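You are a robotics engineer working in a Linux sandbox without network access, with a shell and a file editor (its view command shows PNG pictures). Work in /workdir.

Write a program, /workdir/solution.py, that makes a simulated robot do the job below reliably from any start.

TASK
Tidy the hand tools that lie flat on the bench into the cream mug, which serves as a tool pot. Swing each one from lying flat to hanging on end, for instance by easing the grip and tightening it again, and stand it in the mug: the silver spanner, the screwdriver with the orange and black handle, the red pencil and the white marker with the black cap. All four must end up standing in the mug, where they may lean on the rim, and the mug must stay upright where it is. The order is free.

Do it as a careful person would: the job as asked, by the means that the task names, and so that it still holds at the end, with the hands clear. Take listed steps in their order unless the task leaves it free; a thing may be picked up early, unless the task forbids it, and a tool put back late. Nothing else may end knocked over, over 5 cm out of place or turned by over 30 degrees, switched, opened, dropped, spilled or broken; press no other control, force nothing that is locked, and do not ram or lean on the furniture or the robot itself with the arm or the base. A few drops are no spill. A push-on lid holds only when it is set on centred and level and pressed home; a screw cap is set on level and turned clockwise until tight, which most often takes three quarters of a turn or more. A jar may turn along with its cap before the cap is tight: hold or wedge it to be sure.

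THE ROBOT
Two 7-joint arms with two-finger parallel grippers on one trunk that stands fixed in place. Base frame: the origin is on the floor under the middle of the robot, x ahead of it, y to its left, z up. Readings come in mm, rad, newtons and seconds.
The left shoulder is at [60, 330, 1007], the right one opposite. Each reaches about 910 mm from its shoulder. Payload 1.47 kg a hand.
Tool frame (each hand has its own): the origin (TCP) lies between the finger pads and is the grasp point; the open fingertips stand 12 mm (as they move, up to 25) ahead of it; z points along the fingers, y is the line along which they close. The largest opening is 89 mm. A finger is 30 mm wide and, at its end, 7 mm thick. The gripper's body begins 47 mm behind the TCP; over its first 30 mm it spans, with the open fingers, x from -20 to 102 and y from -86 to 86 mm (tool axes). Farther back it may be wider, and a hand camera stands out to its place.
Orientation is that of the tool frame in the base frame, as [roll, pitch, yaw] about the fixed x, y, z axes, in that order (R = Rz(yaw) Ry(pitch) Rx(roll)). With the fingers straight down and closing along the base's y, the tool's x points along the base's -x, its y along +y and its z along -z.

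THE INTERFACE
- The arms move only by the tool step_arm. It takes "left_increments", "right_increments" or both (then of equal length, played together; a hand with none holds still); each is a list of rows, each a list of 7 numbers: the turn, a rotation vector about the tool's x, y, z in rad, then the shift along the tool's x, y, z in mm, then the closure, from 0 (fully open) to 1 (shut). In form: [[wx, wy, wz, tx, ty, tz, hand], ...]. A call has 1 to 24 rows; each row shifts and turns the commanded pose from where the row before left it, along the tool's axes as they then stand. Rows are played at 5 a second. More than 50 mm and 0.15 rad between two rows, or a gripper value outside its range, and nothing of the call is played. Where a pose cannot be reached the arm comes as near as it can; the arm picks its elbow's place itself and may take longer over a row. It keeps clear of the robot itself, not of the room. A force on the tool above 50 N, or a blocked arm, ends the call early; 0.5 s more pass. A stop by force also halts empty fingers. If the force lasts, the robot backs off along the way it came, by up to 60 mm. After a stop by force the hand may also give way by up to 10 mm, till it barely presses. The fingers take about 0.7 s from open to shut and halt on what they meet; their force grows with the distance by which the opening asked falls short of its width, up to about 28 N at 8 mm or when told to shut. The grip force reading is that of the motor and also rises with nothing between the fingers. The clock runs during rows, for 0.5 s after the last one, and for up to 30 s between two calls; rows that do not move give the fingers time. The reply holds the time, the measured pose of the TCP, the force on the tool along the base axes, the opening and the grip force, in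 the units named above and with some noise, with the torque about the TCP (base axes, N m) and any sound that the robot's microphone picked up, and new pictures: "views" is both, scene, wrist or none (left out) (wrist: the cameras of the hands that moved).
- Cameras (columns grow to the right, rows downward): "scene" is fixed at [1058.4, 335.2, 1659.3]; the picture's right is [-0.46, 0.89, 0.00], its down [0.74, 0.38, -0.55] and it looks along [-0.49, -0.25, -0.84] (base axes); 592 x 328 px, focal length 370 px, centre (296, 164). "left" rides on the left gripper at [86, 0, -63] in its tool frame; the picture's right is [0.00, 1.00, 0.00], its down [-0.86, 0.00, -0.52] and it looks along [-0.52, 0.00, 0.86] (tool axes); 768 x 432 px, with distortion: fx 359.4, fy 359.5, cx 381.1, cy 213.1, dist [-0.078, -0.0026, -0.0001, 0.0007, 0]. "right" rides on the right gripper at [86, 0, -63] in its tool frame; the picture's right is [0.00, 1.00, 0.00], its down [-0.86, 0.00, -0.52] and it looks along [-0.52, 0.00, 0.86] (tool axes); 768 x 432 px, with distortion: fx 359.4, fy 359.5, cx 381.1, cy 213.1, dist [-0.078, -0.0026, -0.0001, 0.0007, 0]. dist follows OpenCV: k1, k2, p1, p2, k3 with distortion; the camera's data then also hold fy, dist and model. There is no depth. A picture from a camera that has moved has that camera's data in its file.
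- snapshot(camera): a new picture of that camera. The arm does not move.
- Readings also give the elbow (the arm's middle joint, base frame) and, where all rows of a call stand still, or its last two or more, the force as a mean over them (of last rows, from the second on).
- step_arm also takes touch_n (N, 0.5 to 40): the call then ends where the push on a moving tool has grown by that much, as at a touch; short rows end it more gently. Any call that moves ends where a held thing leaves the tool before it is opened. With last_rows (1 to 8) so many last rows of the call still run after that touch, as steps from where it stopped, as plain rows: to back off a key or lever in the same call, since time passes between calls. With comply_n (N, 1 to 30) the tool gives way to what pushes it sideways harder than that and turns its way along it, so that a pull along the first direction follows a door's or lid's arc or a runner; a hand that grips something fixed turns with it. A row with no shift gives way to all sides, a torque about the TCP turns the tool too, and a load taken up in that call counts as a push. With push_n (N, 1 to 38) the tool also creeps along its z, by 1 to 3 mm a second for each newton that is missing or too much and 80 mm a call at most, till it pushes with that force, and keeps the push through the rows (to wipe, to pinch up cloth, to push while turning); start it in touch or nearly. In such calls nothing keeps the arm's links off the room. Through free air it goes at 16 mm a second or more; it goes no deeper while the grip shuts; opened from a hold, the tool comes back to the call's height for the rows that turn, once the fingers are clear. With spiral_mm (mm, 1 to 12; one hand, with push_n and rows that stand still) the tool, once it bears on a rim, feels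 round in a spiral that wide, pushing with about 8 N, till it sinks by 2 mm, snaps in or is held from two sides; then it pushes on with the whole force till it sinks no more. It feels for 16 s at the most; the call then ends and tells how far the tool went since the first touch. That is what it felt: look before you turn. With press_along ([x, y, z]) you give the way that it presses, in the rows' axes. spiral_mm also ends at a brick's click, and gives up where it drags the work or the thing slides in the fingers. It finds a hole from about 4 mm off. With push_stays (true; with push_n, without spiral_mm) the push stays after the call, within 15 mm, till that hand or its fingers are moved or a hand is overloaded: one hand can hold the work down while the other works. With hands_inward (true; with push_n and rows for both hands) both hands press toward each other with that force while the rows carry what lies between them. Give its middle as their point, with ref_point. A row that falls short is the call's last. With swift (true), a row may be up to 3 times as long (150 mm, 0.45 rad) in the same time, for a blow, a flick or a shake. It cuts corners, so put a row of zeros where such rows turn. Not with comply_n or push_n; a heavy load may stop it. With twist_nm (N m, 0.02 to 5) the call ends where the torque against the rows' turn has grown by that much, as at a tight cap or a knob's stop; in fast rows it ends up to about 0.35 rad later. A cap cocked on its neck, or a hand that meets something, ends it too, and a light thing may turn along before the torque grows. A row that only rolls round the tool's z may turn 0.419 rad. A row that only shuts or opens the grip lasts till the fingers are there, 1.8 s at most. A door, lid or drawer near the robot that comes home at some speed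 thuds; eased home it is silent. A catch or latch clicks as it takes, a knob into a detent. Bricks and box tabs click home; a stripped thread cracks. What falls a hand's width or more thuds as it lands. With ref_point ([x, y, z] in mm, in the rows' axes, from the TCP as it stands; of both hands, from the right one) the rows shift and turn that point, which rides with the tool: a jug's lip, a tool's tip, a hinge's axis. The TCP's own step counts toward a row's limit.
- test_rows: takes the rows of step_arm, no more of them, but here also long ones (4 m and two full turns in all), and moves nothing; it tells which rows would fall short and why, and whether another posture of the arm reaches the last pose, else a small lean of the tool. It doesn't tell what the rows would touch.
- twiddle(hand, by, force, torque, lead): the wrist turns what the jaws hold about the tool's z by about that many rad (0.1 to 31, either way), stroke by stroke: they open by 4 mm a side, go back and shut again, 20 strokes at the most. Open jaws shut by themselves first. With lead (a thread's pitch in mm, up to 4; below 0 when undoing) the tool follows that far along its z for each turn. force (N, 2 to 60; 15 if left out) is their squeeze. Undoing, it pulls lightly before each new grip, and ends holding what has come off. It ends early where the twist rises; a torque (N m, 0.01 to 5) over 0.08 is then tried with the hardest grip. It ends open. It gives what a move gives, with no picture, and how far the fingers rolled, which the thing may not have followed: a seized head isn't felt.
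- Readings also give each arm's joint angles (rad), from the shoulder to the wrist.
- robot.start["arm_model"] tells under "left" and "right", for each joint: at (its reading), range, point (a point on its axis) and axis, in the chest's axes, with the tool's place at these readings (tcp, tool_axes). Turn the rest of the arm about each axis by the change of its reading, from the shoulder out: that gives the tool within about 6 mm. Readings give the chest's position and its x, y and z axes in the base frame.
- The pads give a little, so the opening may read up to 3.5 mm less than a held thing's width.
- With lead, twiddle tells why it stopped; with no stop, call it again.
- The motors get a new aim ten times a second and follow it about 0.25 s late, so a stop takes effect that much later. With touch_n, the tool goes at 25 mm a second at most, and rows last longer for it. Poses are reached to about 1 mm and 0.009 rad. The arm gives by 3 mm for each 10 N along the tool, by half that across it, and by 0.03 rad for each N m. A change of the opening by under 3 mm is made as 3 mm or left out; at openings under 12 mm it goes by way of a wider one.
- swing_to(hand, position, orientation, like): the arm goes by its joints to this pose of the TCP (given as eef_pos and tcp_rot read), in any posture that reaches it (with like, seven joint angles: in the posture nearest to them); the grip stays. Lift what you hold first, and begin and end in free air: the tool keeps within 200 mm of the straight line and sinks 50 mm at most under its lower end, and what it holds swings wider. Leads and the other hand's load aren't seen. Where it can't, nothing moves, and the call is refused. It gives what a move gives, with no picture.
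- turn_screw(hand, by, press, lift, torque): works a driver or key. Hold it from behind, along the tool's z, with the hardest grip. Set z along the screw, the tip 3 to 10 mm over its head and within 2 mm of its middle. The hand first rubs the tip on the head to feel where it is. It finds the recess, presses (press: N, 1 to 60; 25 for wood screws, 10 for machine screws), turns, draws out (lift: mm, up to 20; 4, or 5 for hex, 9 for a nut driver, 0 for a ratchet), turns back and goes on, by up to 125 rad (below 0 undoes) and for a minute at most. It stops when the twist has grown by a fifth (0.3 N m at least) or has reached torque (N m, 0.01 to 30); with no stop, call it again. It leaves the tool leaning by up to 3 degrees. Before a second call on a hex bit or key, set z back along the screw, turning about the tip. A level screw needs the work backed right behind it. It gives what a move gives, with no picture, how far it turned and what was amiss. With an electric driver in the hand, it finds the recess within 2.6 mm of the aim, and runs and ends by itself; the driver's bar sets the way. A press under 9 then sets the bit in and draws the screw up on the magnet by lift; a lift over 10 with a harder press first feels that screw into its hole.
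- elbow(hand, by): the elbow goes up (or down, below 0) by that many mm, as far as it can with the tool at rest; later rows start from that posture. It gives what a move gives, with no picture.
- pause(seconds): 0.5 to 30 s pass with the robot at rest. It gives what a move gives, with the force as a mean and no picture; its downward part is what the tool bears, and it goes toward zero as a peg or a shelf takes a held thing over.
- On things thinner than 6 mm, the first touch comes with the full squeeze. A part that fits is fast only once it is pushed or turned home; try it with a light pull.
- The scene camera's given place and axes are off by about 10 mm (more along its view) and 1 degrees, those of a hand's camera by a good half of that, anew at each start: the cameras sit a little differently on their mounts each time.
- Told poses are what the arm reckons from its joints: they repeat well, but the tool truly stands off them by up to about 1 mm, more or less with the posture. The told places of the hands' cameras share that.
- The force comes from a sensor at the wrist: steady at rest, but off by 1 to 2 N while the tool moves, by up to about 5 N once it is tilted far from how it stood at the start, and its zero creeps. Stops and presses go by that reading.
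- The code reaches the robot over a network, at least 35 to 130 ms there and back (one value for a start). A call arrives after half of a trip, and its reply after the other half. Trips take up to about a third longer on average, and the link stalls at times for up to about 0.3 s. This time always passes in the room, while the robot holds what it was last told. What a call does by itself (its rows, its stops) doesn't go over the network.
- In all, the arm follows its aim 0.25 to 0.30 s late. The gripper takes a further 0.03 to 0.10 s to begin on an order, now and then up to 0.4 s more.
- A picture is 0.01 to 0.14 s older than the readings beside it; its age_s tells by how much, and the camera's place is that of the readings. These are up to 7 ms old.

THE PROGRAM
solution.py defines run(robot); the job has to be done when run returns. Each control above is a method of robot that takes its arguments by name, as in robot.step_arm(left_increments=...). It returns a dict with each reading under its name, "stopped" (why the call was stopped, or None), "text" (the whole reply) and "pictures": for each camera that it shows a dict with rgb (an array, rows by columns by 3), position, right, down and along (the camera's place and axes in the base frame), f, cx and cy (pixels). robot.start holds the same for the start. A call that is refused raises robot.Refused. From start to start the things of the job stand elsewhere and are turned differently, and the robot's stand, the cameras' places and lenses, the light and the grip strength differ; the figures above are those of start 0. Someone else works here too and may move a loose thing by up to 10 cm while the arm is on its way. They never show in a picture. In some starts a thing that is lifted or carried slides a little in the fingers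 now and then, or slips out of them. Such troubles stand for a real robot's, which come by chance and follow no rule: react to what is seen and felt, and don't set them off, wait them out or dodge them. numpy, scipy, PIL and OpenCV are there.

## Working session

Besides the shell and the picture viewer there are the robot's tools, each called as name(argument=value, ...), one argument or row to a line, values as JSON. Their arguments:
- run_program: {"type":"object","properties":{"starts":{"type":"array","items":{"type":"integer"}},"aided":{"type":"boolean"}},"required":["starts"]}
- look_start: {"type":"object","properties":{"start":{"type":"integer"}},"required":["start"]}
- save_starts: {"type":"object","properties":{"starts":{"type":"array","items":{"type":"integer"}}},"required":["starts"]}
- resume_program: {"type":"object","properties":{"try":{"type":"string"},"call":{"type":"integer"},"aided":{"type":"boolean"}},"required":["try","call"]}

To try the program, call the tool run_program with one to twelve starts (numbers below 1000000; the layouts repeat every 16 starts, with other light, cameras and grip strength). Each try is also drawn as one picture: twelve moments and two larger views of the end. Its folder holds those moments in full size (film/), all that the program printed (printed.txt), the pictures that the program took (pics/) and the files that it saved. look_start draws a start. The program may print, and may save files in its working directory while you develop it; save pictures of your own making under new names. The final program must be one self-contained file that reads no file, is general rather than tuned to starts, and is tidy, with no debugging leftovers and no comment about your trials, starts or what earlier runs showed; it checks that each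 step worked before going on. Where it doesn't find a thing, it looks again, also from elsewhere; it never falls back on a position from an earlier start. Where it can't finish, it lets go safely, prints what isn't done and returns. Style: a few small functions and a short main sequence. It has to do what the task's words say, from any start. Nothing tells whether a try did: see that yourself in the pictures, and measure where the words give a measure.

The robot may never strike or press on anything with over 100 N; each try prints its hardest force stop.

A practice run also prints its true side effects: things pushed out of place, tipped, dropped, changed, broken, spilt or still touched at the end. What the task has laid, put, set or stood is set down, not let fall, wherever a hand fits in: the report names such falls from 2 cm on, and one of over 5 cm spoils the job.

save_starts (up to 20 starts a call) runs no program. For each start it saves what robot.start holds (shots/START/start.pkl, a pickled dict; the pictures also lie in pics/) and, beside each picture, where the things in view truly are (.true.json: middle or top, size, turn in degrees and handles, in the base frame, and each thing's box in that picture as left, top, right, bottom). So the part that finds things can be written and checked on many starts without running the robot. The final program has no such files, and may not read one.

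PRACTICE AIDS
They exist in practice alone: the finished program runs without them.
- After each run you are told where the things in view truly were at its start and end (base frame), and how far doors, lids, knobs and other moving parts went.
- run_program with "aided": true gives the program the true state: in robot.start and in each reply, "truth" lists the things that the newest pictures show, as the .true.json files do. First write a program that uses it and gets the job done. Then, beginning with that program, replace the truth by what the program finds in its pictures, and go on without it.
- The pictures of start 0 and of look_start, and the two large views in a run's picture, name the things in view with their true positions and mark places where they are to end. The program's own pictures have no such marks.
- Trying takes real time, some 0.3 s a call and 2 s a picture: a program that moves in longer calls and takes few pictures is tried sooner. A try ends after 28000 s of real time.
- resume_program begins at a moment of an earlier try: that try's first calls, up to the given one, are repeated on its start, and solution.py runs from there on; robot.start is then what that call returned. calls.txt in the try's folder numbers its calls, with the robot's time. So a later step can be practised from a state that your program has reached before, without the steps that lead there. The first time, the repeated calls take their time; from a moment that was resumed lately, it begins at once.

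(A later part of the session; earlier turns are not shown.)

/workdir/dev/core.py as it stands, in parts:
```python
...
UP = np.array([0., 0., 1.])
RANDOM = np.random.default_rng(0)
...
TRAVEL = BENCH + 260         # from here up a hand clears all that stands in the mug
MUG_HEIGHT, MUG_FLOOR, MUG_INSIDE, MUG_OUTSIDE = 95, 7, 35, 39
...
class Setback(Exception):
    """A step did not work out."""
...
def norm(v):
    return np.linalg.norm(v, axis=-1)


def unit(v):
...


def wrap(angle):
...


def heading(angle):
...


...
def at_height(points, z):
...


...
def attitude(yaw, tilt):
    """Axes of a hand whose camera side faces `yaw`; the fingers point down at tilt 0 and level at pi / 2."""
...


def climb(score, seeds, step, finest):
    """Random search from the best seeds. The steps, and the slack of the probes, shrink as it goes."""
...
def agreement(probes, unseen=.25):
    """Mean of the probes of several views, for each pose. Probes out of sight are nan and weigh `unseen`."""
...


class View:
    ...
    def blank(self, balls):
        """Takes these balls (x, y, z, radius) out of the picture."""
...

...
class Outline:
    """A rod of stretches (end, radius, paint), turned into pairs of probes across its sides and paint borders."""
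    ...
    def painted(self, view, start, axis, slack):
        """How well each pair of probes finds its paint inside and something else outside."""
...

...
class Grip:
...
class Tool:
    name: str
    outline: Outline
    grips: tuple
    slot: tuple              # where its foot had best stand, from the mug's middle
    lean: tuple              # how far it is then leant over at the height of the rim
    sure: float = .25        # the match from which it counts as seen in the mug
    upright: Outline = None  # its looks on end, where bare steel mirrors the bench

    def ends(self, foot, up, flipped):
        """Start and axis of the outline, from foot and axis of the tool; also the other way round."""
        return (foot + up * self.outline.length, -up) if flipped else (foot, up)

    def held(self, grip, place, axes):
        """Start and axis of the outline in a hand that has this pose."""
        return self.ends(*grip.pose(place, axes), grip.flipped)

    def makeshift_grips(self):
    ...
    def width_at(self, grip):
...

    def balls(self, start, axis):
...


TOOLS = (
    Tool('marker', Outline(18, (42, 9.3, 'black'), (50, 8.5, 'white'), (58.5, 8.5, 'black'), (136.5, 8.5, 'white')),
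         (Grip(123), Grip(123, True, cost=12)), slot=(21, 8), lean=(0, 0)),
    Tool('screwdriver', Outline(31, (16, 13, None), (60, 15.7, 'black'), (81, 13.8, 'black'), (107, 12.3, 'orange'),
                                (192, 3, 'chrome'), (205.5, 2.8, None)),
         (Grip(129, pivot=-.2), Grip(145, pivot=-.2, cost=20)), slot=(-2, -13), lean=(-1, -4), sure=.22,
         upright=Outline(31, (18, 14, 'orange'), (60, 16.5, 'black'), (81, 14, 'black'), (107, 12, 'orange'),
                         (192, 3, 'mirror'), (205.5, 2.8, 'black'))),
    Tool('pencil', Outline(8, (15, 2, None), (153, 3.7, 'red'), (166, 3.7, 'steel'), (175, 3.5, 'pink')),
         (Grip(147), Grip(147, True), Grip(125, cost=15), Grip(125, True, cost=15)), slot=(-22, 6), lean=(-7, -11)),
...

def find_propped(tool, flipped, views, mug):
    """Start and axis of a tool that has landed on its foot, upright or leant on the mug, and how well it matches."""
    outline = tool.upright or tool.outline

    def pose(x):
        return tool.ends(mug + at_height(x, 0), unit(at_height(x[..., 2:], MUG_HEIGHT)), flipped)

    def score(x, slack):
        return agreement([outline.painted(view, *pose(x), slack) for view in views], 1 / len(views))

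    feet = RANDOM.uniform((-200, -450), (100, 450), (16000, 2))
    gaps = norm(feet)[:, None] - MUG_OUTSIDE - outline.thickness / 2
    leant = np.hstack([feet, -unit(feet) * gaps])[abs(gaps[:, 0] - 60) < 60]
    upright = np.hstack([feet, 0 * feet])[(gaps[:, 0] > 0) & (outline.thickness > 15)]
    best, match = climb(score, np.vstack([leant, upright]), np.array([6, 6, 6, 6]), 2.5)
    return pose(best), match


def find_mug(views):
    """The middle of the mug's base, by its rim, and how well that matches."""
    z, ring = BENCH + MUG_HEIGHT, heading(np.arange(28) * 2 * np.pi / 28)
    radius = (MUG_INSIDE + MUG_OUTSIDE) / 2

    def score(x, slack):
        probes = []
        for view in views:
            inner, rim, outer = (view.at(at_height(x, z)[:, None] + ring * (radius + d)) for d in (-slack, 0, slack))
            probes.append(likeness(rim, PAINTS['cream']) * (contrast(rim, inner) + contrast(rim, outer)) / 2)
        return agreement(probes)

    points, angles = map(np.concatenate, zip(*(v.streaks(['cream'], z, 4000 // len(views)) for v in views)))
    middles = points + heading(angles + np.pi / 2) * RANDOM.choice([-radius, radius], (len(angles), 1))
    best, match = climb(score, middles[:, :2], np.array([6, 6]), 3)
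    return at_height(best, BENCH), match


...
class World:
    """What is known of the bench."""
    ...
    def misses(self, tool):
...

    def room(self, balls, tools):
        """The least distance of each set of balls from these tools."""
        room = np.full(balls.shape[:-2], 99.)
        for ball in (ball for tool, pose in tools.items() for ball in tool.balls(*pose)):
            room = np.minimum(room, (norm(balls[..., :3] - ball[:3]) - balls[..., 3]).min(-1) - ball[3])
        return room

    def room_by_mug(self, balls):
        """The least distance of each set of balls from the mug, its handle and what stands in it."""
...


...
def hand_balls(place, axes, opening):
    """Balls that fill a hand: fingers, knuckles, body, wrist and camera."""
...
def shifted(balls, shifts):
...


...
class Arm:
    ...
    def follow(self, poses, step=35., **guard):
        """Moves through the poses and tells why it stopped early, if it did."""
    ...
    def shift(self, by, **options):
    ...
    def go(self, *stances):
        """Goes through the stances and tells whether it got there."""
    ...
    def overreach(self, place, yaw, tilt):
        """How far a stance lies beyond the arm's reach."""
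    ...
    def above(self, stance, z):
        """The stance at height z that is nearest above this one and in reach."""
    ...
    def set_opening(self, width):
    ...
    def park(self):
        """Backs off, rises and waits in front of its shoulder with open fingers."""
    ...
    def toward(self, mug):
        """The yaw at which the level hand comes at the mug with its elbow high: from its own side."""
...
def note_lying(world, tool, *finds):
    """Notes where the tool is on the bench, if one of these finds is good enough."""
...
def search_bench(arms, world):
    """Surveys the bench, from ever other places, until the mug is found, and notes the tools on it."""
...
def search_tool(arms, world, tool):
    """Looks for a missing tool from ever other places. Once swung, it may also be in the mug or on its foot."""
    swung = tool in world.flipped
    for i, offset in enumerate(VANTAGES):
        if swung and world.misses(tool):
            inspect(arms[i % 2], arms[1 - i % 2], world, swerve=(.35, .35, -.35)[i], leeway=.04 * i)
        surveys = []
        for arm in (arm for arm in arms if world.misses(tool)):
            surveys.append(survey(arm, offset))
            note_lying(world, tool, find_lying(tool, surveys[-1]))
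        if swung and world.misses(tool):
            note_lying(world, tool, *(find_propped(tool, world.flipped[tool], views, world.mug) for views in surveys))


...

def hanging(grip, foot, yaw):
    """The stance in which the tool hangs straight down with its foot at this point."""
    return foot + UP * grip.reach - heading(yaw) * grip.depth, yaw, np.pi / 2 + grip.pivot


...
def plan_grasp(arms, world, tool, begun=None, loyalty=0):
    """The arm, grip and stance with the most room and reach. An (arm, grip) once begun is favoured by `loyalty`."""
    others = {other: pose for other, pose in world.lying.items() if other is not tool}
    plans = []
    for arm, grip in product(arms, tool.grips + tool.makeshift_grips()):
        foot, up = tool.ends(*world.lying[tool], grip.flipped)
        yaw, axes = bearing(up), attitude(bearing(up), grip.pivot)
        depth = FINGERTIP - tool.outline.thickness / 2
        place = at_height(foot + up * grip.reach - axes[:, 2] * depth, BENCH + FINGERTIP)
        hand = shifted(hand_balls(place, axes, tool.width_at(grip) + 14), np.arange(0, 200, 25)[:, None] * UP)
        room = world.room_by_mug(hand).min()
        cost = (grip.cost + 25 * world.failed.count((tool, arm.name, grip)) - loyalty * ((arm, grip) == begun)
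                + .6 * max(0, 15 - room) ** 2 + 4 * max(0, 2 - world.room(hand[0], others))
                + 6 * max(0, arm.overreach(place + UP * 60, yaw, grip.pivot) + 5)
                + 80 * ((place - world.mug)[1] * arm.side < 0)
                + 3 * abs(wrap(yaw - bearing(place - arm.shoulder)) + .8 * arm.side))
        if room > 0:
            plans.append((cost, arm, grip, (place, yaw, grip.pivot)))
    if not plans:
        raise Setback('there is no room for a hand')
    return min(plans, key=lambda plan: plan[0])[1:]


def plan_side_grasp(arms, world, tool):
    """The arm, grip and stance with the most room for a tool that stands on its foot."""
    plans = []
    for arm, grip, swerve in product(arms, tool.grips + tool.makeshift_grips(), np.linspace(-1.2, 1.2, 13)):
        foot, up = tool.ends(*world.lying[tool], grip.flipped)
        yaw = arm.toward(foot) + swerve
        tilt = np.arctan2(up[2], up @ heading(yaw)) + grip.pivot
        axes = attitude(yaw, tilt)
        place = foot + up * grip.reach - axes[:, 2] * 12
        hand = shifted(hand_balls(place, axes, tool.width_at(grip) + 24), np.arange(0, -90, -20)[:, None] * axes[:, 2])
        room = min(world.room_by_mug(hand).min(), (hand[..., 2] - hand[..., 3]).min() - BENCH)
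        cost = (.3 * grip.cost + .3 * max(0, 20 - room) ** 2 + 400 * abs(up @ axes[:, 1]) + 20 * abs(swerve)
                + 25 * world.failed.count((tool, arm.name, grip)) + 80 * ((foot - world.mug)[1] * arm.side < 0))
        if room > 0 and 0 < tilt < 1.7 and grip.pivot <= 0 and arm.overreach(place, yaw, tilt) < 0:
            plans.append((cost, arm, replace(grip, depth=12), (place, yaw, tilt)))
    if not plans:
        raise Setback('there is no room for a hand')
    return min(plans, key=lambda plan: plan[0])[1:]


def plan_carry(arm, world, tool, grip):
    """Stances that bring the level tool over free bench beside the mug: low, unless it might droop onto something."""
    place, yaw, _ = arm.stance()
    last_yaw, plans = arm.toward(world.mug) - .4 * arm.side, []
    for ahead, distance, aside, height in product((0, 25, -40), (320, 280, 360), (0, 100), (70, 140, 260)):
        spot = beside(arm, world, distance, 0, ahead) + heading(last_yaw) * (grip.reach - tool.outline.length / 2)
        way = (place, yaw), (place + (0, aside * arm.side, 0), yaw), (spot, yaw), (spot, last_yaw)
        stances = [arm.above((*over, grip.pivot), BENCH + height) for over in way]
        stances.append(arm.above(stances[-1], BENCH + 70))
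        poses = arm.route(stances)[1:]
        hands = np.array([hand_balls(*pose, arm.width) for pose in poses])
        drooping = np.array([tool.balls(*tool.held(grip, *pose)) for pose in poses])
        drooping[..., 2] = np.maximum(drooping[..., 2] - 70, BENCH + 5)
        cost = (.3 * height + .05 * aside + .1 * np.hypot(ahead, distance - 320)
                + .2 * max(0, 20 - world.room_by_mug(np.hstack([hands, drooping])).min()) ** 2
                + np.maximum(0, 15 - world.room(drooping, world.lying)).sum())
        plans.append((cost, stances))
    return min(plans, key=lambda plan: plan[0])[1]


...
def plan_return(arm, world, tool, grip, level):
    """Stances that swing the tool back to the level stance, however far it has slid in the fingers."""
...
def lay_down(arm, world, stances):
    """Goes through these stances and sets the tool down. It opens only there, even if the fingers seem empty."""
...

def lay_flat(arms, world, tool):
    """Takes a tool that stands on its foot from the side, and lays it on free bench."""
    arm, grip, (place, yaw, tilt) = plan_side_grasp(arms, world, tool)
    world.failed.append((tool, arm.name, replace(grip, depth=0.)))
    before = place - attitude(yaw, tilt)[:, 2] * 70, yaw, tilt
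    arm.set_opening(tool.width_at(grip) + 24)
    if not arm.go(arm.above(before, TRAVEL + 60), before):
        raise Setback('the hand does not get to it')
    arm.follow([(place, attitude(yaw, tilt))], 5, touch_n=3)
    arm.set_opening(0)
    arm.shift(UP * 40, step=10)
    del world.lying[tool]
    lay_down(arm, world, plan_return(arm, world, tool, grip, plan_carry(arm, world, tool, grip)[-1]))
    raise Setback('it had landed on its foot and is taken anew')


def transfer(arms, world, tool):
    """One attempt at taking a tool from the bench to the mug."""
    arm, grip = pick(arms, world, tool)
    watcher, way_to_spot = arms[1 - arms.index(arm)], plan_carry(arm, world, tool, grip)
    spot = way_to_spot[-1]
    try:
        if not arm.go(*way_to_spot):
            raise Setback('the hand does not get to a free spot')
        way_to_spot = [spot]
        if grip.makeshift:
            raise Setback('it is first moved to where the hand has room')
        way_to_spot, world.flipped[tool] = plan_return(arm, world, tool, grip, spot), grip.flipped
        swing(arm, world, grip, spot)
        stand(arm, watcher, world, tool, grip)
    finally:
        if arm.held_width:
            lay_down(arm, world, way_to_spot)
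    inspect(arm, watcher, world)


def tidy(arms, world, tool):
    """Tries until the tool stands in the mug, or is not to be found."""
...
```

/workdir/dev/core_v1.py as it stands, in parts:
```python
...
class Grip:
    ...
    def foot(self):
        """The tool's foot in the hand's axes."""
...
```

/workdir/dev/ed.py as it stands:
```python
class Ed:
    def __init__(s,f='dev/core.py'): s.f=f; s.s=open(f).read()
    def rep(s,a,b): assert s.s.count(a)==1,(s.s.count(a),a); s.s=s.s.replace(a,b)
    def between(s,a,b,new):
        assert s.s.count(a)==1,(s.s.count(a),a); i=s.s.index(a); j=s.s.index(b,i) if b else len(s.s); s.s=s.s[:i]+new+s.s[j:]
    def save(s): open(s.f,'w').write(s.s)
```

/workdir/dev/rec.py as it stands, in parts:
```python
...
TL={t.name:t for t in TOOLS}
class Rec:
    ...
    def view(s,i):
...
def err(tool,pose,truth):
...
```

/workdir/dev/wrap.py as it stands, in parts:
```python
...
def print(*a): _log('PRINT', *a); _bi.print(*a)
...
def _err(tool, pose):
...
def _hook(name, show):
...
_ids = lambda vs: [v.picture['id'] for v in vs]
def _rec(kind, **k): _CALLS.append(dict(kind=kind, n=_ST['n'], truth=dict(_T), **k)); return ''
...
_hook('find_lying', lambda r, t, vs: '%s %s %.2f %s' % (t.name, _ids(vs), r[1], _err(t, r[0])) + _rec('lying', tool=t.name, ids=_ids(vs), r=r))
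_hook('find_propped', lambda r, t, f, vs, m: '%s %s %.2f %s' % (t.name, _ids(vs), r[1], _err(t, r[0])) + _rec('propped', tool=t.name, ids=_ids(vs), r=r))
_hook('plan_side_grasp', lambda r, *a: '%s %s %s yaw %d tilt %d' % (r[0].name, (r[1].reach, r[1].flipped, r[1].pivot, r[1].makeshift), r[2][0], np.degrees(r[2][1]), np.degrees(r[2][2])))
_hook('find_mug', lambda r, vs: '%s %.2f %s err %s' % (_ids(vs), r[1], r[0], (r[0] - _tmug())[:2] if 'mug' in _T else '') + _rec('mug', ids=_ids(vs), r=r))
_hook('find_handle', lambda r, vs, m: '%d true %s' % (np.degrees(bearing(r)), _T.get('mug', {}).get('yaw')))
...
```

View /workdir/tmp/a.png

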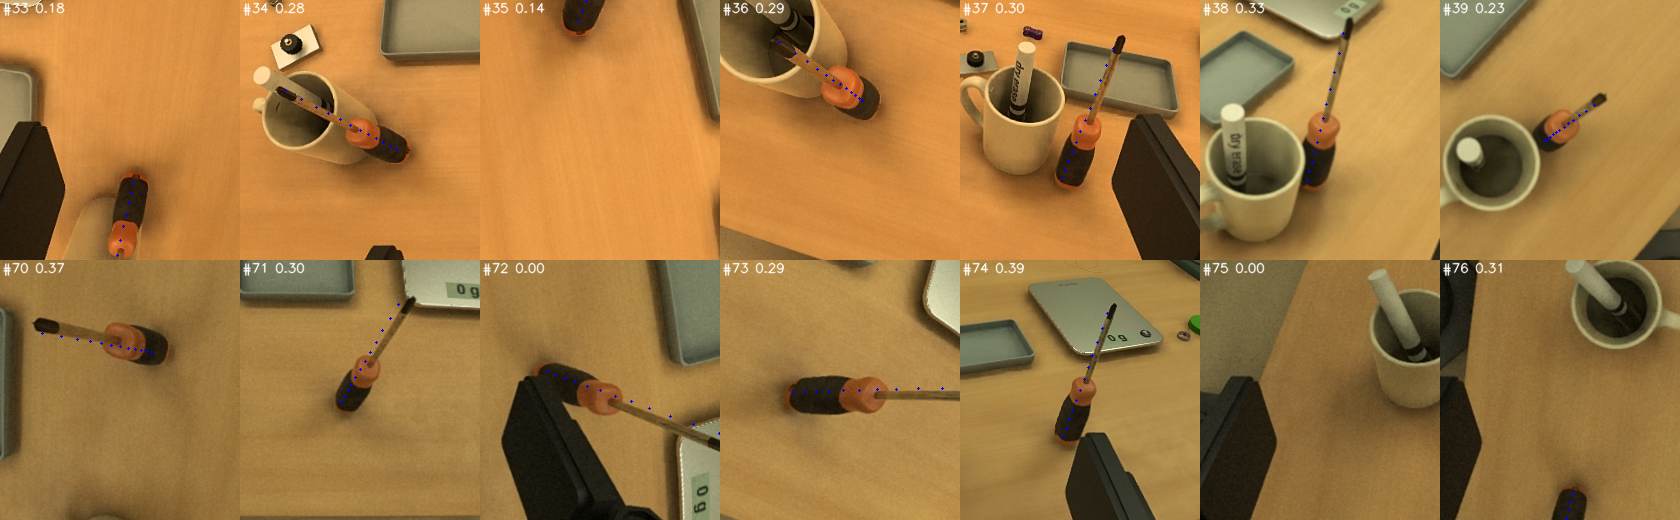

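```bash
cd /workdir; cat > dev/t20.py <<'E'
# find_propped on recorded surveys: present (upright screwdriver) and absent
from rec import *
from multiprocessing import Pool
def fp(tool, flipped, views, mug, fine, outline):
    def pose(x):
        return tool.ends(mug + at_height(x, 0), unit(at_height(x[..., 2:], MUG_HEIGHT)), flipped)
    def score(x, slack):
        return agreement([outline.painted(view, *pose(x), slack) for view in views], 1 / len(views))
    feet = RANDOM.uniform((-200, -450), (100, 450), (16000, 2))
    gaps = norm(feet)[:, None] - MUG_OUTSIDE - outline.thickness / 2
    leant = np.hstack([feet, -unit(feet) * gaps])[abs(gaps[:, 0] - 60) < 60]
    upright = np.hstack([feet, 0 * feet])[(gaps[:, 0] > 0) & (outline.thickness > 15)]
    best, match = climb(score, np.vstack([leant, upright]), np.array([6, 6, 4, 4]), fine)
    return pose(best), match
H=Outline(31,(18,14,None),(60,16.5,'black'),(81,14,'black'),(107,12,'orange'))
def job(a):
    run,n=a; R=Rec(run); out=[]; seen=set()
    mug=[c for c in R.calls if c['kind']=='mug'][0]['r'][0]
    cs=[c for c in R.calls if c['kind']=='lying' and len(c['ids'])==4 and c['r'][1]<.29 and c['n']>30][-n:]
    for c in cs:
        vs=[R.view(i) for i in c['ids']]; s=''
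        st={k['tool']:k['r'][0] for k in R.calls if k['kind']=='standing' and k['n']<c['n'] and k['r'][1]>.27}
        for k,p in st.items():
            for v in vs: v.blank(TL[k].balls(*p))
        for t,o,fine in [(TL['screwdriver'],o,f) for o in (TL['screwdriver'].upright,H) for f in (4,6)]+[(t,t.upright or t.outline,5) for t in TOOLS if t.name!='screwdriver']:
            pose,m=fp(t,False,vs,mug,fine,o); e=norm(err(t,pose,c['truth'])[:2]); s+=' | %s%d %.2f %s'%(t.name[:3],fine,m,'e%d'%e if e<20 else '   ')
        out.append('%s %3d %s'%(R.name[4:],c['ids'][0],s))
    return out
if __name__=='__main__':
    for o in Pool(2).map(job,[('runs/019_start64',8),('runs/020_start72',8),('runs/020_start76',3),('runs/018_start57',2),('runs/020_start70',2),('runs/017_start42',2)]): print('\n'.join(o))
E
OMP_NUM_THREADS=1 timeout 570 python3 dev/t20.py
```

```text
start64  40  | scr4 0.23 e0 | scr6 0.26 e6 | scr4 0.39 e1 | scr6 0.47 e3 | mar5 0.24     | pen5 0.20     | spa5 0.23    
start64  44  | scr4 0.20 e13 | scr6 0.21 e2 | scr4 0.30 e3 | scr6 0.31 e9 | mar5 0.22     | pen5 0.18     | spa5 0.26    
start64  51  | scr4 0.17 e6 | scr6 0.19 e10 | scr4 0.29 e5 | scr6 0.29 e8 | mar5 0.20     | pen5 0.36     | spa5 0.24    
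start64  55  | scr4 0.21 e6 | scr6 0.27 e7 | scr4 0.34 e4 | scr6 0.41 e5 | mar5 0.16     | pen5 0.16     | spa5 0.27    
start64  87  | scr4 0.21 e3 | scr6 0.27 e4 | scr4 0.36 e3 | scr6 0.41 e0 | mar5 0.26     | pen5 0.27     | spa5 0.31    
start64  91  | scr4 0.25 e5 | scr6 0.28 e5 | scr4 0.40 e5 | scr6 0.44 e3 | mar5 0.18     | pen5 0.20     | spa5 0.27    
start64  98  | scr4 0.24 e2 | scr6 0.28 e4 | scr4 0.40 e1 | scr6 0.51 e5 | mar5 0.22     | pen5 0.17     | spa5 0.19    
start64 102  | scr4 0.25 e3 | scr6 0.26 e3 | scr4 0.37 e4 | scr6 0.38 e0 | mar5 0.23     | pen5 0.19 e10 | spa5 0.25    
start72  77  | scr4 0.10     | scr6 0.11     | scr4 0.18     | scr6 0.21     | mar5 0.29     | pen5 0.08     | spa5 0.17    
start72  81  | scr4 0.25 e7 | scr6 0.27 e6 | scr4 0.45 e7 | scr6 0.51 e6 | mar5 0.18     | pen5 0.07     | spa5 0.17    
start72 103  | scr4 0.36 e4 | scr6 0.41 e5 | scr4 0.58 e1 | scr6 0.63 e8 | mar5 0.27     | pen5 0.08     | spa5 0.15    
start72 107  | scr4 0.30 e3 | scr6 0.31 e4 | scr4 0.48 e4 | scr6 0.53 e4 | mar5 0.19     | pen5 0.09     | spa5 0.27    
start72 114  | scr4 0.29 e2 | scr6 0.32 e5 | scr4 0.52 e8 | scr6 0.53 e10 | mar5 0.18     | pen5 0.06     | spa5 0.20    
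start72 118  | scr4 0.30 e3 | scr6 0.34 e4 | scr4 0.49 e3 | scr6 0.55 e4 | mar5 0.29     | pen5 0.08     | spa5 0.27    
start72 125  | scr4 0.09     | scr6 0.12     | scr4 0.17     | scr6 0.22     | mar5 0.18     | pen5 0.08     | spa5 0.20    
start72 129  | scr4 0.25 e5 | scr6 0.29 e6 | scr4 0.45 e6 | scr6 0.52 e5 | mar5 0.17     | pen5 0.08     | spa5 0.23    
start76  88  | scr4 0.13     | scr6 0.11     | scr4 0.19     | scr6 0.23     | mar5 0.18     | pen5 0.12     | spa5 0.28    
start76  92  | scr4 0.10     | scr6 0.11     | scr4 0.14     | scr6 0.16     | mar5 0.15     | pen5 0.07     | spa5 0.13    
start76  96  | scr4 0.12     | scr6 0.14     | scr4 0.20     | scr6 0.22     | mar5 0.14     | pen5 0.09     | spa5 0.19    
start57 108  | scr4 0.09     | scr6 0.12     | scr4 0.17     | scr6 0.19     | mar5 0.24     | pen5 0.08     | spa5 0.25    
start57 112  | scr4 0.08     | scr6 0.11     | scr4 0.13     | scr6 0.16     | mar5 0.15     | pen5 0.11     | spa5 0.16    
start70  22  | scr4 0.21     | scr6 0.30     | scr4 0.33     | scr6 0.41     | mar5 0.18     | pen5 0.19     | spa5 0.22    
start42  91  | scr4 0.11     | scr6 0.17     | scr4 0.16     | scr6 0.31     | mar5 0.33     | pen5 0.07     | spa5 0.19    
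start42  95  | scr4 0.11     | scr6 0.14     | scr4 0.17     | scr6 0.23     | mar5 0.15     | pen5 0.03     | spa5 0.11    
```

```bash
cd /workdir; python3 - <<'E'
import sys; sys.path.insert(0,'dev')
from ed import Ed
e=Ed()
e.rep('''    upright: Outline = None  # its looks on end, where bare steel mirrors the bench
''','''    upright: Outline = None  # its looks on end, where bare steel mirrors the bench
    butt: Outline = None     # a flat-ended handle, on which it may stay standing after a fall
''')
e.rep('''                         (192, 3, 'mirror'), (205.5, 2.8, 'black'))),
''','''                         (192, 3, 'mirror'), (205.5, 2.8, 'black')),
         butt=Outline(31, (18, 14, None), (60, 16.5, 'black'), (81, 14, 'black'), (107, 12, 'orange'))),
''')
e.between('def find_propped','def find_mug','''def find_propped(tool, views, mug):
    """Start and axis of a tool that stands on its butt, upright or leant on the mug, and how well it matches."""
    def pose(x):
        return mug + at_height(x, 0), unit(at_height(x[..., 2:], MUG_HEIGHT))

    def score(x, slack):
        return agreement([tool.butt.painted(view, *pose(x), slack) for view in views], 1 / len(views))

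    feet = RANDOM.uniform((-200, -450), (100, 450), (16000, 2))
    gaps = norm(feet) - MUG_OUTSIDE - tool.butt.thickness / 2
    upright = np.hstack([feet, 0 * feet])[gaps > 0]
    leant = np.hstack([feet, -unit(feet) * gaps[:, None]])[(gaps > 0) & (gaps < 120)]
    best, match = climb(score, np.vstack([upright, leant]), np.array([6, 6, 4, 4]), 4.5)
    return pose(best), match


''')
e.rep('''        if swung and world.misses(tool):
            note_lying(world, tool, *(find_propped(tool, world.flipped[tool], views, world.mug) for views in surveys))
''','''        if swung and tool.butt and world.misses(tool):
            note_lying(world, tool, *(find_propped(tool, views, world.mug) for views in surveys))
''')
e.rep("it may also be in the mug or on its foot.","it may also be in the mug or on its butt.")
e.between('def plan_side_grasp','def plan_carry','''def plan_side_grasp(arms, world, tool, grip):
    """The arm and stance with the most room for taking a tool that stands on its butt."""
    (foot, up), plans = world.lying[tool], []
    for arm, swerve in product(arms, np.linspace(-1.2, 1.2, 13)):
        yaw = arm.toward(foot) + swerve
        tilt = np.arctan2(up[2], up @ heading(yaw)) + grip.pivot
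        axes = attitude(yaw, tilt)
        place = foot + up * grip.reach - axes[:, 2] * grip.depth
        hand = shifted(hand_balls(place, axes, tool.width_at(grip) + 24), np.arange(0, -90, -20)[:, None] * axes[:, 2])
        room = world.room_by_mug(hand).min()
        cost = (.3 * max(0, 20 - room) ** 2 + 4 * max(0, 2 - world.room(hand[0], world.others(tool)))
                + 200 * abs(up @ axes[:, 1]) + 20 * abs(swerve) + 80 * ((foot - world.mug)[1] * arm.side < 0))
        if room > 0 and arm.overreach(place, yaw, tilt) < 0:
            plans.append((cost, arm, (place, yaw, tilt)))
    return cheapest(plans)


''')
e.rep('''    def room(self, balls, tools):''','''    def others(self, tool):
        return {other: pose for other, pose in self.lying.items() if other is not tool}

    def room(self, balls, tools):''')
e.rep('''    others = {other: pose for other, pose in world.lying.items() if other is not tool}
''','')
e.rep("world.room(hand[0], others))","world.room(hand[0], world.others(tool)))")
e.rep('''            plans.append((cost, arm, grip, (place, yaw, grip.pivot)))
    if not plans:
        raise Setback('there is no room for a hand')
    return min(plans, key=lambda plan: plan[0])[1:]
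''','''            plans.append((cost, arm, grip, (place, yaw, grip.pivot)))
    return cheapest(plans)
''')
e.rep("    return min(plans, key=lambda plan: plan[0])[1]\n","    return cheapest(plans)[0]\n")
e.rep("    return min(plans, key=lambda plan: plan[0])[1:]\n","    return cheapest(plans)\n")
e.rep('''def hanging(grip, foot, yaw):''','''def cheapest(plans):
    """What follows the cost in the plan that costs least."""
    if not plans:
        raise Setback('there is no room for a hand')
    return min(plans, key=lambda plan: plan[0])[1:]


def hanging(grip, foot, yaw):''')
e.between('def lay_flat','def transfer','''def lay_flat(arms, world, tool):
    """Takes a tool that stands on its butt from the side, and lays it on free bench to be swung anew."""
    grip = Grip(60, pivot=-.45, depth=10)
    arm, (place, yaw, tilt) = plan_side_grasp(arms, world, tool, grip)
    before = place - attitude(yaw, tilt)[:, 2] * 70, yaw, tilt
    arm.set_opening(tool.width_at(grip) + 24)
    if not arm.go(arm.above(before, TRAVEL + 70), before):
        raise Setback('the hand does not get to it')
    arm.follow([(place, attitude(yaw, tilt))], 5, touch_n=3)
    arm.set_opening(0)
    del world.lying[tool]
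    arm.shift(UP * 30, step=10)
    lay_down(arm, world, plan_return(arm, world, tool, grip, plan_carry(arm, world, tool, grip)[-1]))
    raise Setback('it had landed on its butt')


''')
e.save()
w=Ed('dev/wrap.py')
w.rep("lambda r, t, f, vs, m: '%s %s %.2f %s' % (t.name, _ids(vs), r[1], _err(t, r[0])) + _rec('propped'","lambda r, t, vs, m: '%s %s %.2f %s' % (t.name, _ids(vs), r[1], _err(t, r[0])) + _rec('propped'")
w.between("_hook('plan_side_grasp'","_hook('find_mug'","""_hook('plan_side_grasp', lambda r, *a: '%s %s yaw %d tilt %d' % (r[0].name, r[1][0], np.degrees(r[1][1]), np.degrees(r[1][2])))
""")
w.save()
E
awk 'length>120' dev/core.py
cat > dev/exp2.py <<'E'

# staged: the marker is in the mug and the screwdriver was lost after its swing
def run(robot):
    arms, world = [Arm(robot, 'left'), Arm(robot, 'right')], World()
    for arm in arms:
        arm.park()
    search_bench(arms, world)
    world.flipped[TOOLS[0]] = world.flipped[TOOLS[1]] = False
    tidy(arms, world, TOOLS[1])
    print([t.name for t in world.done])
E
cat dev/core.py dev/exp2.py dev/wrap.py > solution.py; awk '$1>=264 && $1<=274' runs/020_start72/calls.txt;  awk '$1>=129 && $1<=136' runs/019_start64/calls.txt
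```

```text
264 462.3 s step_arm
265 464.4 s step_arm
266 465.6 s step_arm
267 468.0 s step_arm
268 470.2 s swing_to
269 471.4 s step_arm
270 475.4 s swing_to
271 476.2 s step_arm
272 479.6 s step_arm
273 479.7 s snapshot
274 482.7 s step_arm
129 247.6 s step_arm
130 249.9 s step_arm
131 252.3 s swing_to
132 253.6 s step_arm
133 257.7 s swing_to
134 258.6 s step_arm
135 262.0 s step_arm
136 262.1 s snapshot
```

resume_program(
  try="019_start64",
  call=134,
  aided=true,
)

```text
start 64: the program ran to its end; ended at 628 s after 199 calls; force stops 0; side effects: none; picture: runs/021_start64/film.png
truly, at the start (base frame, mm): spanner middle [638.0, 392.0, 754.0], turned -88.0 degrees; mug middle [688.0, 95.0, 797.0], turned 77.0 degrees; cross screwdriver middle [612.0, -47.0, 765.0], turned -16.0 degrees; pencil middle [747.0, 392.0, 754.0], turned -89.0 degrees; whiteboard marker middle [677.0, -176.0, 759.0], turned -90.0 degrees; black marker cap middle [620.0, -176.0, 759.0], turned -90.0 degrees
truly, at the end (base frame, mm): spanner middle [638.0, 392.0, 754.0], turned -88.0 degrees; mug middle [688.0, 95.0, 797.0], turned 77.0 degrees; cross screwdriver middle [679.0, 71.0, 858.0], turned 75.0 degrees; pencil middle [747.0, 392.0, 754.0], turned -89.0 degrees; whiteboard marker middle [701.0, 84.0, 834.0], turned 52.0 degrees
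truly, parts that move: home key slides from 0 (shut) to 2 (open) mm: -0 at the start, -0 to -0 on the way, -0 at the end; shutter key slides from 0 (shut) to 2 (open) mm: -0 at the start, -0 to -0 on the way, -0 at the end; tilt down key slides from 0 (shut) to 2 (open) mm: -0 at the start, -0 to -0 on the way, -0 at the end; tilt up key slides from 0 (shut) to 2 (open) mm: -0 at the start, -0 to -0 on the way, -0 at the end; elbow down key slides from 0 (shut) to 2 (open) mm: -0 at the start, -0 to -0 on the way, -0 at the end; parts scale tare button slides from 0 (shut) to 2 (open) mm: -0 at the start, -0 to -0 on the way, -0 at the end; tight bore of the green idler wheel slides from 0 (shut) to 5 (open) mm: 0 at the start, 0 to 0 on the way, 0 at the end; lens focus ring turns from 0 (shut) to 120 (open) degrees: 0 at the start, 0 to 0 on the way, 0 at the end
screwdriver: it had landed on its butt
screwdriver: it has slid too far in the fingers
['screwdriver', 'marker']
```

resume_program(
  try="020_start72",
  call=271,
  aided=true,
)

```text
start 72: the program ran to its end; ended at 713 s after 135 calls; force stops 0; side effects: none; picture: runs/022_start72/film.png
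truly, at the start (base frame, mm): spanner middle [638.0, 290.0, 754.0], turned -82.0 degrees; mug middle [688.0, 15.0, 797.0], turned -21.0 degrees; cross screwdriver middle [550.0, -294.0, 765.0], turned 88.0 degrees; pencil middle [752.0, 264.0, 754.0], turned -64.0 degrees; whiteboard marker middle [677.0, -276.0, 759.0], turned -90.0 degrees
truly, at the end (base frame, mm): spanner middle [638.0, 290.0, 754.0], turned -82.0 degrees; mug middle [682.0, 19.0, 797.0], turned -11.0 degrees; cross screwdriver middle [651.0, 17.0, 858.0], turned 87.0 degrees; pencil middle [752.0, 264.0, 754.0], turned -64.0 degrees; whiteboard marker middle [662.0, 40.0, 829.0], turned 43.0 degrees
truly, parts that move: home key slides from 0 (shut) to 2 (open) mm: -0 at the start, -0 to -0 on the way, -0 at the end; tilt down key slides from 0 (shut) to 2 (open) mm: -0 at the start, -0 to -0 on the way, -0 at the end; shutter key slides from 0 (shut) to 2 (open) mm: -0 at the start, -0 to -0 on the way, -0 at the end; elbow down key slides from 0 (shut) to 2 (open) mm: -0 at the start, -0 to -0 on the way, -0 at the end; tilt up key slides from 0 (shut) to 2 (open) mm: -0 at the start, -0 to -0 on the way, -0 at the end; lift down key slides from 0 (shut) to 2 (open) mm: -0 at the start, -0 to -0 on the way, -0 at the end; elbow up key slides from 0 (shut) to 2 (open) mm: -0 at the start, -0 to -0 on the way, -0 at the end; parts scale tare button slides from 0 (shut) to 2 (open) mm: -0 at the start, -0 to -0 on the way, -0 at the end
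screwdriver: it had landed on its butt
['screwdriver', 'marker']
```

```bash
cd /workdir; for r in 021_start64 022_start72; do echo == $r; grep -v '      ' runs/$r/log.txt | cut -c1-150 | grep -E 'propped|side|find_held|find_standing|lower|plan_slot|SHORT|REFUSED|PRINT' | sed 's/array//g; s/ ([0-9.]*s)//'; n=$(grep -n plan_side runs/$r/log.txt | head -1 | cut -d: -f1); sed -n "$((n+1)),$((n+14))p" runs/$r/log.txt | cut -c1-140; done; n=$(grep -n 'slid too far' runs/021_start64/log.txt | head -1 | cut -d: -f1);  sed -n "$((n-16)),$((n))p" runs/021_start64/log.txt | cut -c1-140
```

```text
== 021_start64
 36  326.2 find_standing marker [8, 9, 10] 0.50 mid [702.  82. 837.] ax [ -2.   8. 100.] err [ 1.3 -1.7  2.9]
 36  326.2 find_standing screwdriver [8, 9, 10] 0.14 mid [684.  58. 859.] ax [-15.  -4.  99.] err [24.4 38.7  7.5]
 58  362.5 find_propped screwdriver [11, 12, 13, 14] 0.37 mid [659.  18. 851.] ax [-2. 16. 99.] err [-0.6 -1.1  0.4]
 58  362.5 find_propped screwdriver [15, 16, 17, 18] 0.40 mid [660.  14. 853.] ax [ -2.   4. 100.] err [-0.5 -5.4  1.7]
 58  362.5 plan_side_grasp right [658.2   3.4 814.6] yaw 75 tilt 62
 70  393.5 PRINT screwdriver: it had landed on its butt
 85  420.0 find_standing marker [19, 20, 21] 0.49 mid [702.  82. 837.] ax [ -2.   8. 100.] err [ 1.  -1.8  3. ]
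 85  420.0 find_standing screwdriver [19, 20, 21] 0.12 mid [668.  59. 858.] ax [ -7. -15.  99.] err [-18.7 302.7 100.4]
122  483.1 find_held screwdriver [31, 32] 0.47 reach 211 pivot -9 depth -2 mid [ 674. -104.  886.] ax [  1.   5. 100.] err [-1.  -1.4 -1.2]
129  496.7 PRINT screwdriver: it has slid too far in the fingers
144  527.3 find_standing marker [33, 34, 35] 0.50 mid [702.  82. 837.] ax [ -1.   8. 100.] err [ 1.1 -1.8  3. ]
144  527.3 find_standing screwdriver [33, 34, 35] 0.15 mid [666.  97. 848.] ax [-40.  23.  89.] err [-32.  414.   90.1]
181  597.6 find_held screwdriver [45, 46] 0.50 reach 130 pivot -8 depth 17 mid [677. -81. 965.] ax [  1.   5. 100.] err [-0.7 -4.1 -2.1]
181  597.6 plan_slot [ -8. -12.   0.] swerve 0.0
183  600.7 find_held screwdriver [45, 47] 0.42 reach 129 pivot -9 depth 18 mid [680.  74. 963.] ax [  0.   5. 100.] err [-1.1 -3.2 -1.6]
185  609.3 lower True foot [-0.2  0.4 -1.4]
199  628.1 find_standing marker [48, 49, 50] 0.41 mid [704.  87. 837.] ax [  0.  -5. 100.] err [3.1 2.9 3.1]
199  628.1 find_standing screwdriver [48, 49, 50] 0.31 mid [677.  67. 860.] ax [  1.   1. 100.] err [-1.7 -3.8  1.7]
199  628.1 PRINT ['screwdriver', 'marker']
 59  366.7       step_ r [ 400 -330 1100] w 54.8 q [-0.  -0.9 -0.   2.5  0.2  1.  -0.4] elb 1237 F [-0. -0.  0.]  
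 60  371.8       step_ r [642 -55 847] w 54.8 q [ 0.5  0.6 -0.4  1.8  1.7  1.1 -2.3] elb 1213 F [ 0.  1. -3.]  
 61  376.1       step_ r [658   2 814] w 54.8 q [ 0.6  0.8 -0.3  1.7  1.8  1.  -2.3] elb 1180 F [ 1.  1. -3.]  
 62  377.7       step_ r [658   2 815] w 33.2 q [ 0.6  0.8 -0.3  1.7  1.8  1.  -2.3] elb 1180 F [ 0.  1. -2.]  
 63  379.2       step_ r [658   2 844] w 33.2 q [ 0.6  0.7 -0.3  1.7  1.8  1.  -2.2] elb 1195 F [ 1.  1. -4.]  
 63  379.2 plan_carry [ 693. -283.  820.] h 1010 (0.3s)
 64  381.3       step_ r [ 659    2 1040] w 33.2 q [ 0.6  0.4 -0.4  1.7  1.4  1.  -1.8] elb 1256 F [ 0.  1. -4.]  
 65  383.8       step_ r [ 691 -293 1039] w 33.2 q [ 0.1  0.6 -0.6  1.4  1.4  1.7 -2. ] elb 1220 F [ 1.  1. -4.]  
 66  384.9       step_ r [ 691 -294  996] w 33.2 q [ 0.1  0.7 -0.6  1.4  1.4  1.7 -2.1] elb 1211 F [ 0.  1. -4.]  
 67  386.9       step_ r [ 692 -284  962] w 32.3 q [ 0.4  0.7 -0.8  1.2  0.8  1.5 -1.9] elb 1202 F [ 0. -0. -2.]  
 68  389.1       step_ r [ 692 -282  820] w 32.3 q [ 0.9  1.  -1.   1.5  0.4  1.  -1.8] elb 1133 F [-0. -0.  0.]  
 69  392.4       step_ r [ 693 -282  780] w 32.3 q [ 0.9  1.1 -0.9  1.5  0.4  0.9 -1.8] elb 1119 F [ 0. -1.  0.] STOP stopped in row 13 (rig
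 70  393.5       step_ r [ 693 -282  780] w 54.8 q [ 0.9  1.1 -0.9  1.5  0.4  0.9 -1.8] elb 1119 F [ 0. -1.  0.]  
 70  393.5 PRINT screwdriver: it had landed on its butt
== 022_start72
 36  541.4 find_standing marker [8, 9, 10] 0.44 mid [651.  35. 828.] ax [-38.  26.  89.] err [-2.3  3.1  0.1]
 36  541.4 find_standing screwdriver [8, 9, 10] 0.13 mid [661.   7. 859.] ax [-9.  6. 99.] err [ 22.7 196.5   8.2]
 58  576.1 find_propped screwdriver [11, 12, 13, 14] 0.60 mid [ 638. -184.  852.] ax [  0.   7. 100.] err [-0.5  6.   1.5]
 58  576.1 find_propped screwdriver [15, 16, 17, 18] 0.49 mid [ 636. -192.  853.] ax [  0.   4. 100.] err [-2.  -2.3  1.7]
 58  576.1 plan_side_grasp right [ 633.  -194.5  814.7] yaw 59 tilt 60
 66  594.3 SHORT right [ 669. -348.  996.] [76. 64.] by [  0.  -1. -36.] 0.0
 70  600.8 PRINT screwdriver: it had landed on its butt
 85  628.2 find_standing marker [19, 20, 21] 0.44 mid [651.  36. 828.] ax [-40.  24.  88.] err [-1.6  3.9  0. ]
 85  628.2 find_standing screwdriver [19, 20, 21] 0.13 mid [647.  21. 860.] ax [  4.  -5. 100.] err [ 31.7 217.5 101.6]
111  674.8 find_held screwdriver [27, 28] 0.46 reach 134 pivot -9 depth 19 mid [ 656. -131.  962.] ax [  0.   5. 100.] err [ 0.2 -4.  -0.3]
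111  674.8 plan_slot [ -8. -16.   0.] swerve 0.0
113  677.7 find_held screwdriver [27, 29] 0.41 reach 135 pivot -9 depth 20 mid [660.  18. 957.] ax [  2.   5. 100.] err [ 1.  -2.5 -2.9]
113  677.7 plan_slot [ -8. -16.   0.] swerve 0.0
115  679.6 find_held screwdriver [27, 30] 0.40 reach 134 pivot -9 depth 19 mid [656.  11. 967.] ax [ -0.  -1. 100.] err [ 1.2 -1.8 -0.8]
116  684.5 lower False foot [ 0.6  0.9 32.4]
117  685.7 plan_slot [-14. -10.   0.] swerve 0.0
119  686.9 find_held screwdriver [27, 31] 0.41 reach 136 pivot -9 depth 19 mid [651.  15. 965.] ax [  0.  -0. 100.] err [ 1.5 -4.2 -3.2]
121  693.7 lower True foot [ 0.9 -0.2 10.2]
135  712.8 find_standing marker [32, 33, 34] 0.37 mid [660.  45. 829.] ax [-28.  34.  90.] err [-2.4  4.6 -0.1]
135  712.8 find_standing screwdriver [32, 33, 34] 0.30 mid [650.  15. 860.] ax [  2.  -2. 100.] err [-1.  -2.   1.7]
135  712.8 PRINT ['screwdriver', 'marker']
 59  580.0       step_ r [ 400 -330 1100] w 54.9 q [-0.1 -0.9 -0.   2.5  0.2  1.  -0.4] elb 1238 F [-0. -0. -0.]  
 60  583.6       step_ r [ 601 -247  848] w 54.9 q [ 0.6  0.5 -0.8  2.2  1.8  1.2 -2.4] elb 1246 F [-1.  0. -1.]  
 61  587.0       step_ r [ 634 -194  815] w 54.9 q [ 0.6  0.7 -0.7  2.1  1.9  1.2 -2.4] elb 1215 F [-1. -0. -1.]  
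 62  588.8       step_ r [ 634 -195  816] w 34.1 q [ 0.6  0.6 -0.7  2.1  1.9  1.2 -2.4] elb 1217 F [-1. -0. -1.]  
 63  590.1       step_ r [ 634 -194  845] w 33.5 q [ 0.7  0.6 -0.7  2.1  1.9  1.2 -2.4] elb 1232 F [-0. -0. -2.]  
 63  590.1 plan_carry [ 671. -339.  820.] h 820 (0.3s)
 64  591.2       step_ r [ 634 -194  845] w 33.5 q [ 0.7  0.6 -0.7  2.1  1.9  1.2 -2.4] elb 1232 F [-0. -0. -2.]  
 65  593.0       step_ r [ 668 -349  845] w 32.8 q [ 0.1  0.9 -0.7  1.5  1.6  1.7 -2.4] elb 1152 F [-0. -1. -1.]  
 66  594.3       step_ r [ 669 -349  960] w 0.0 q [ 0.2  0.7 -0.8  1.5  1.5  1.8 -2.2] elb 1198 F [-1. -0. -0.] STOP stopped in row 4 (right
 66  594.3 SHORT right [ 669. -348.  996.] [76. 64.] by [  0.  -1. -36.] 0.0
 67  595.3       step_ r [ 669 -348  995] w 0.0 q [ 0.2  0.7 -0.8  1.5  1.5  1.8 -2.1] elb 1210 F [-0. -0. -1.]  
 68  597.4       step_ r [ 671 -339  961] w 0.0 q [ 0.5  0.8 -1.1  1.3  1.   1.6 -2.1] elb 1201 F [-0. -0. -0.]  
 69  599.5       step_ r [ 671 -339  820] w 0.0 q [ 1.   1.2 -1.2  1.6  0.7  1.  -2. ] elb 1110 F [-0. -0. -1.]  
 70  600.8       step_ r [ 671 -339  820] w 55.1 q [ 1.   1.2 -1.2  1.6  0.7  1.  -2. ] elb 1110 F [-0. -0. -1.]  
115  470.6       step_ r [ 683 -218  778] w 6.1 q [ 0.2  0.8 -0.   1.5 -0.2  0.9 -1.4] elb 1177 F [-0. -1.  1.]  
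115  470.6 plan_carry [ 679. -216.  820.] h 820 (0.2s)
116  472.7       step_ r [ 679 -216  820] w 6.1 q [ 0.3  0.7 -0.   1.5 -0.2  1.  -1.4] elb 1196 F [ 0. -1. -0.]  
117  473.6       elbow r [ 679 -216  820] w 6.1 q [ 0.3  0.7 -0.   1.5 -0.2  1.  -1.4] elb 1196 F [-0. -1. -0.]  
118  477.1       step_ r [ 677 -223  919] w 6.1 q [-0.6  0.8  0.6  1.7  1.1  1.2 -2.3] elb 1185 F [ 1.  1. -4.]  
119  481.2       swing l [ 477   43 1024] w 88.8 q [ 0.7 -0.2  0.1  2.6 -2.1  0.8  2.5] elb 1303 F [ 1. -3. -0.]  
120  481.2 find_mug [31] 0.51 [686.7  79.2 750. ] err [2.7 1.3] (0.1s)
121  483.1       step_ r [675 -97 994] w 5.7 q [-0.5  0.6  0.7  1.7  1.3  1.  -2.2] elb 1221 F [ 1.  1. -5.]  
122  483.1 find_held screwdriver [31, 32] 0.47 reach 211 pivot -9 depth -2 mid [ 674. -104.  886.] ax [  1.   5. 100.] err [-1.  -1.4 -1.2] 
123  484.7       step_ r [675 -97 994] w 5.7 q [-0.5  0.6  0.7  1.7  1.3  1.  -2.2] elb 1219 F [ 1.  1. -4.]  
124  486.2       step_ r [ 676 -224  994] w 5.7 q [-0.7  0.6  0.6  1.7  1.1  1.2 -2.1] elb 1216 F [ 1.  1. -5.]  
125  487.0       step_ r [ 678 -227  995] w 5.7 q [-0.7  0.6  0.6  1.6  1.1  1.2 -2.1] elb 1215 F [ 1.  1. -5.]  
126  489.3       step_ r [ 679 -215  961] w 5.7 q [-0.3  0.6  0.4  1.4  0.4  1.2 -1.7] elb 1227 F [ 0.  0. -2.]  
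127  492.1       step_ r [ 677 -214  819] w 5.7 q [ 0.2  0.7  0.1  1.5 -0.3  1.  -1.4] elb 1196 F [-0. -1.  0.]  
128  495.4       step_ r [ 680 -215  778] w 5.7 q [ 0.2  0.8  0.1  1.5 -0.3  0.9 -1.3] elb 1180 F [ 0. -0.  0.] STOP stopped in row 12 (righ
129  496.7       step_ r [ 680 -215  777] w 54.4 q [ 0.2  0.8  0.1  1.5 -0.3  0.9 -1.3] elb 1180 F [-0. -1.  0.]  
129  496.7 PRINT screwdriver: it has slid too far in the fingers
```

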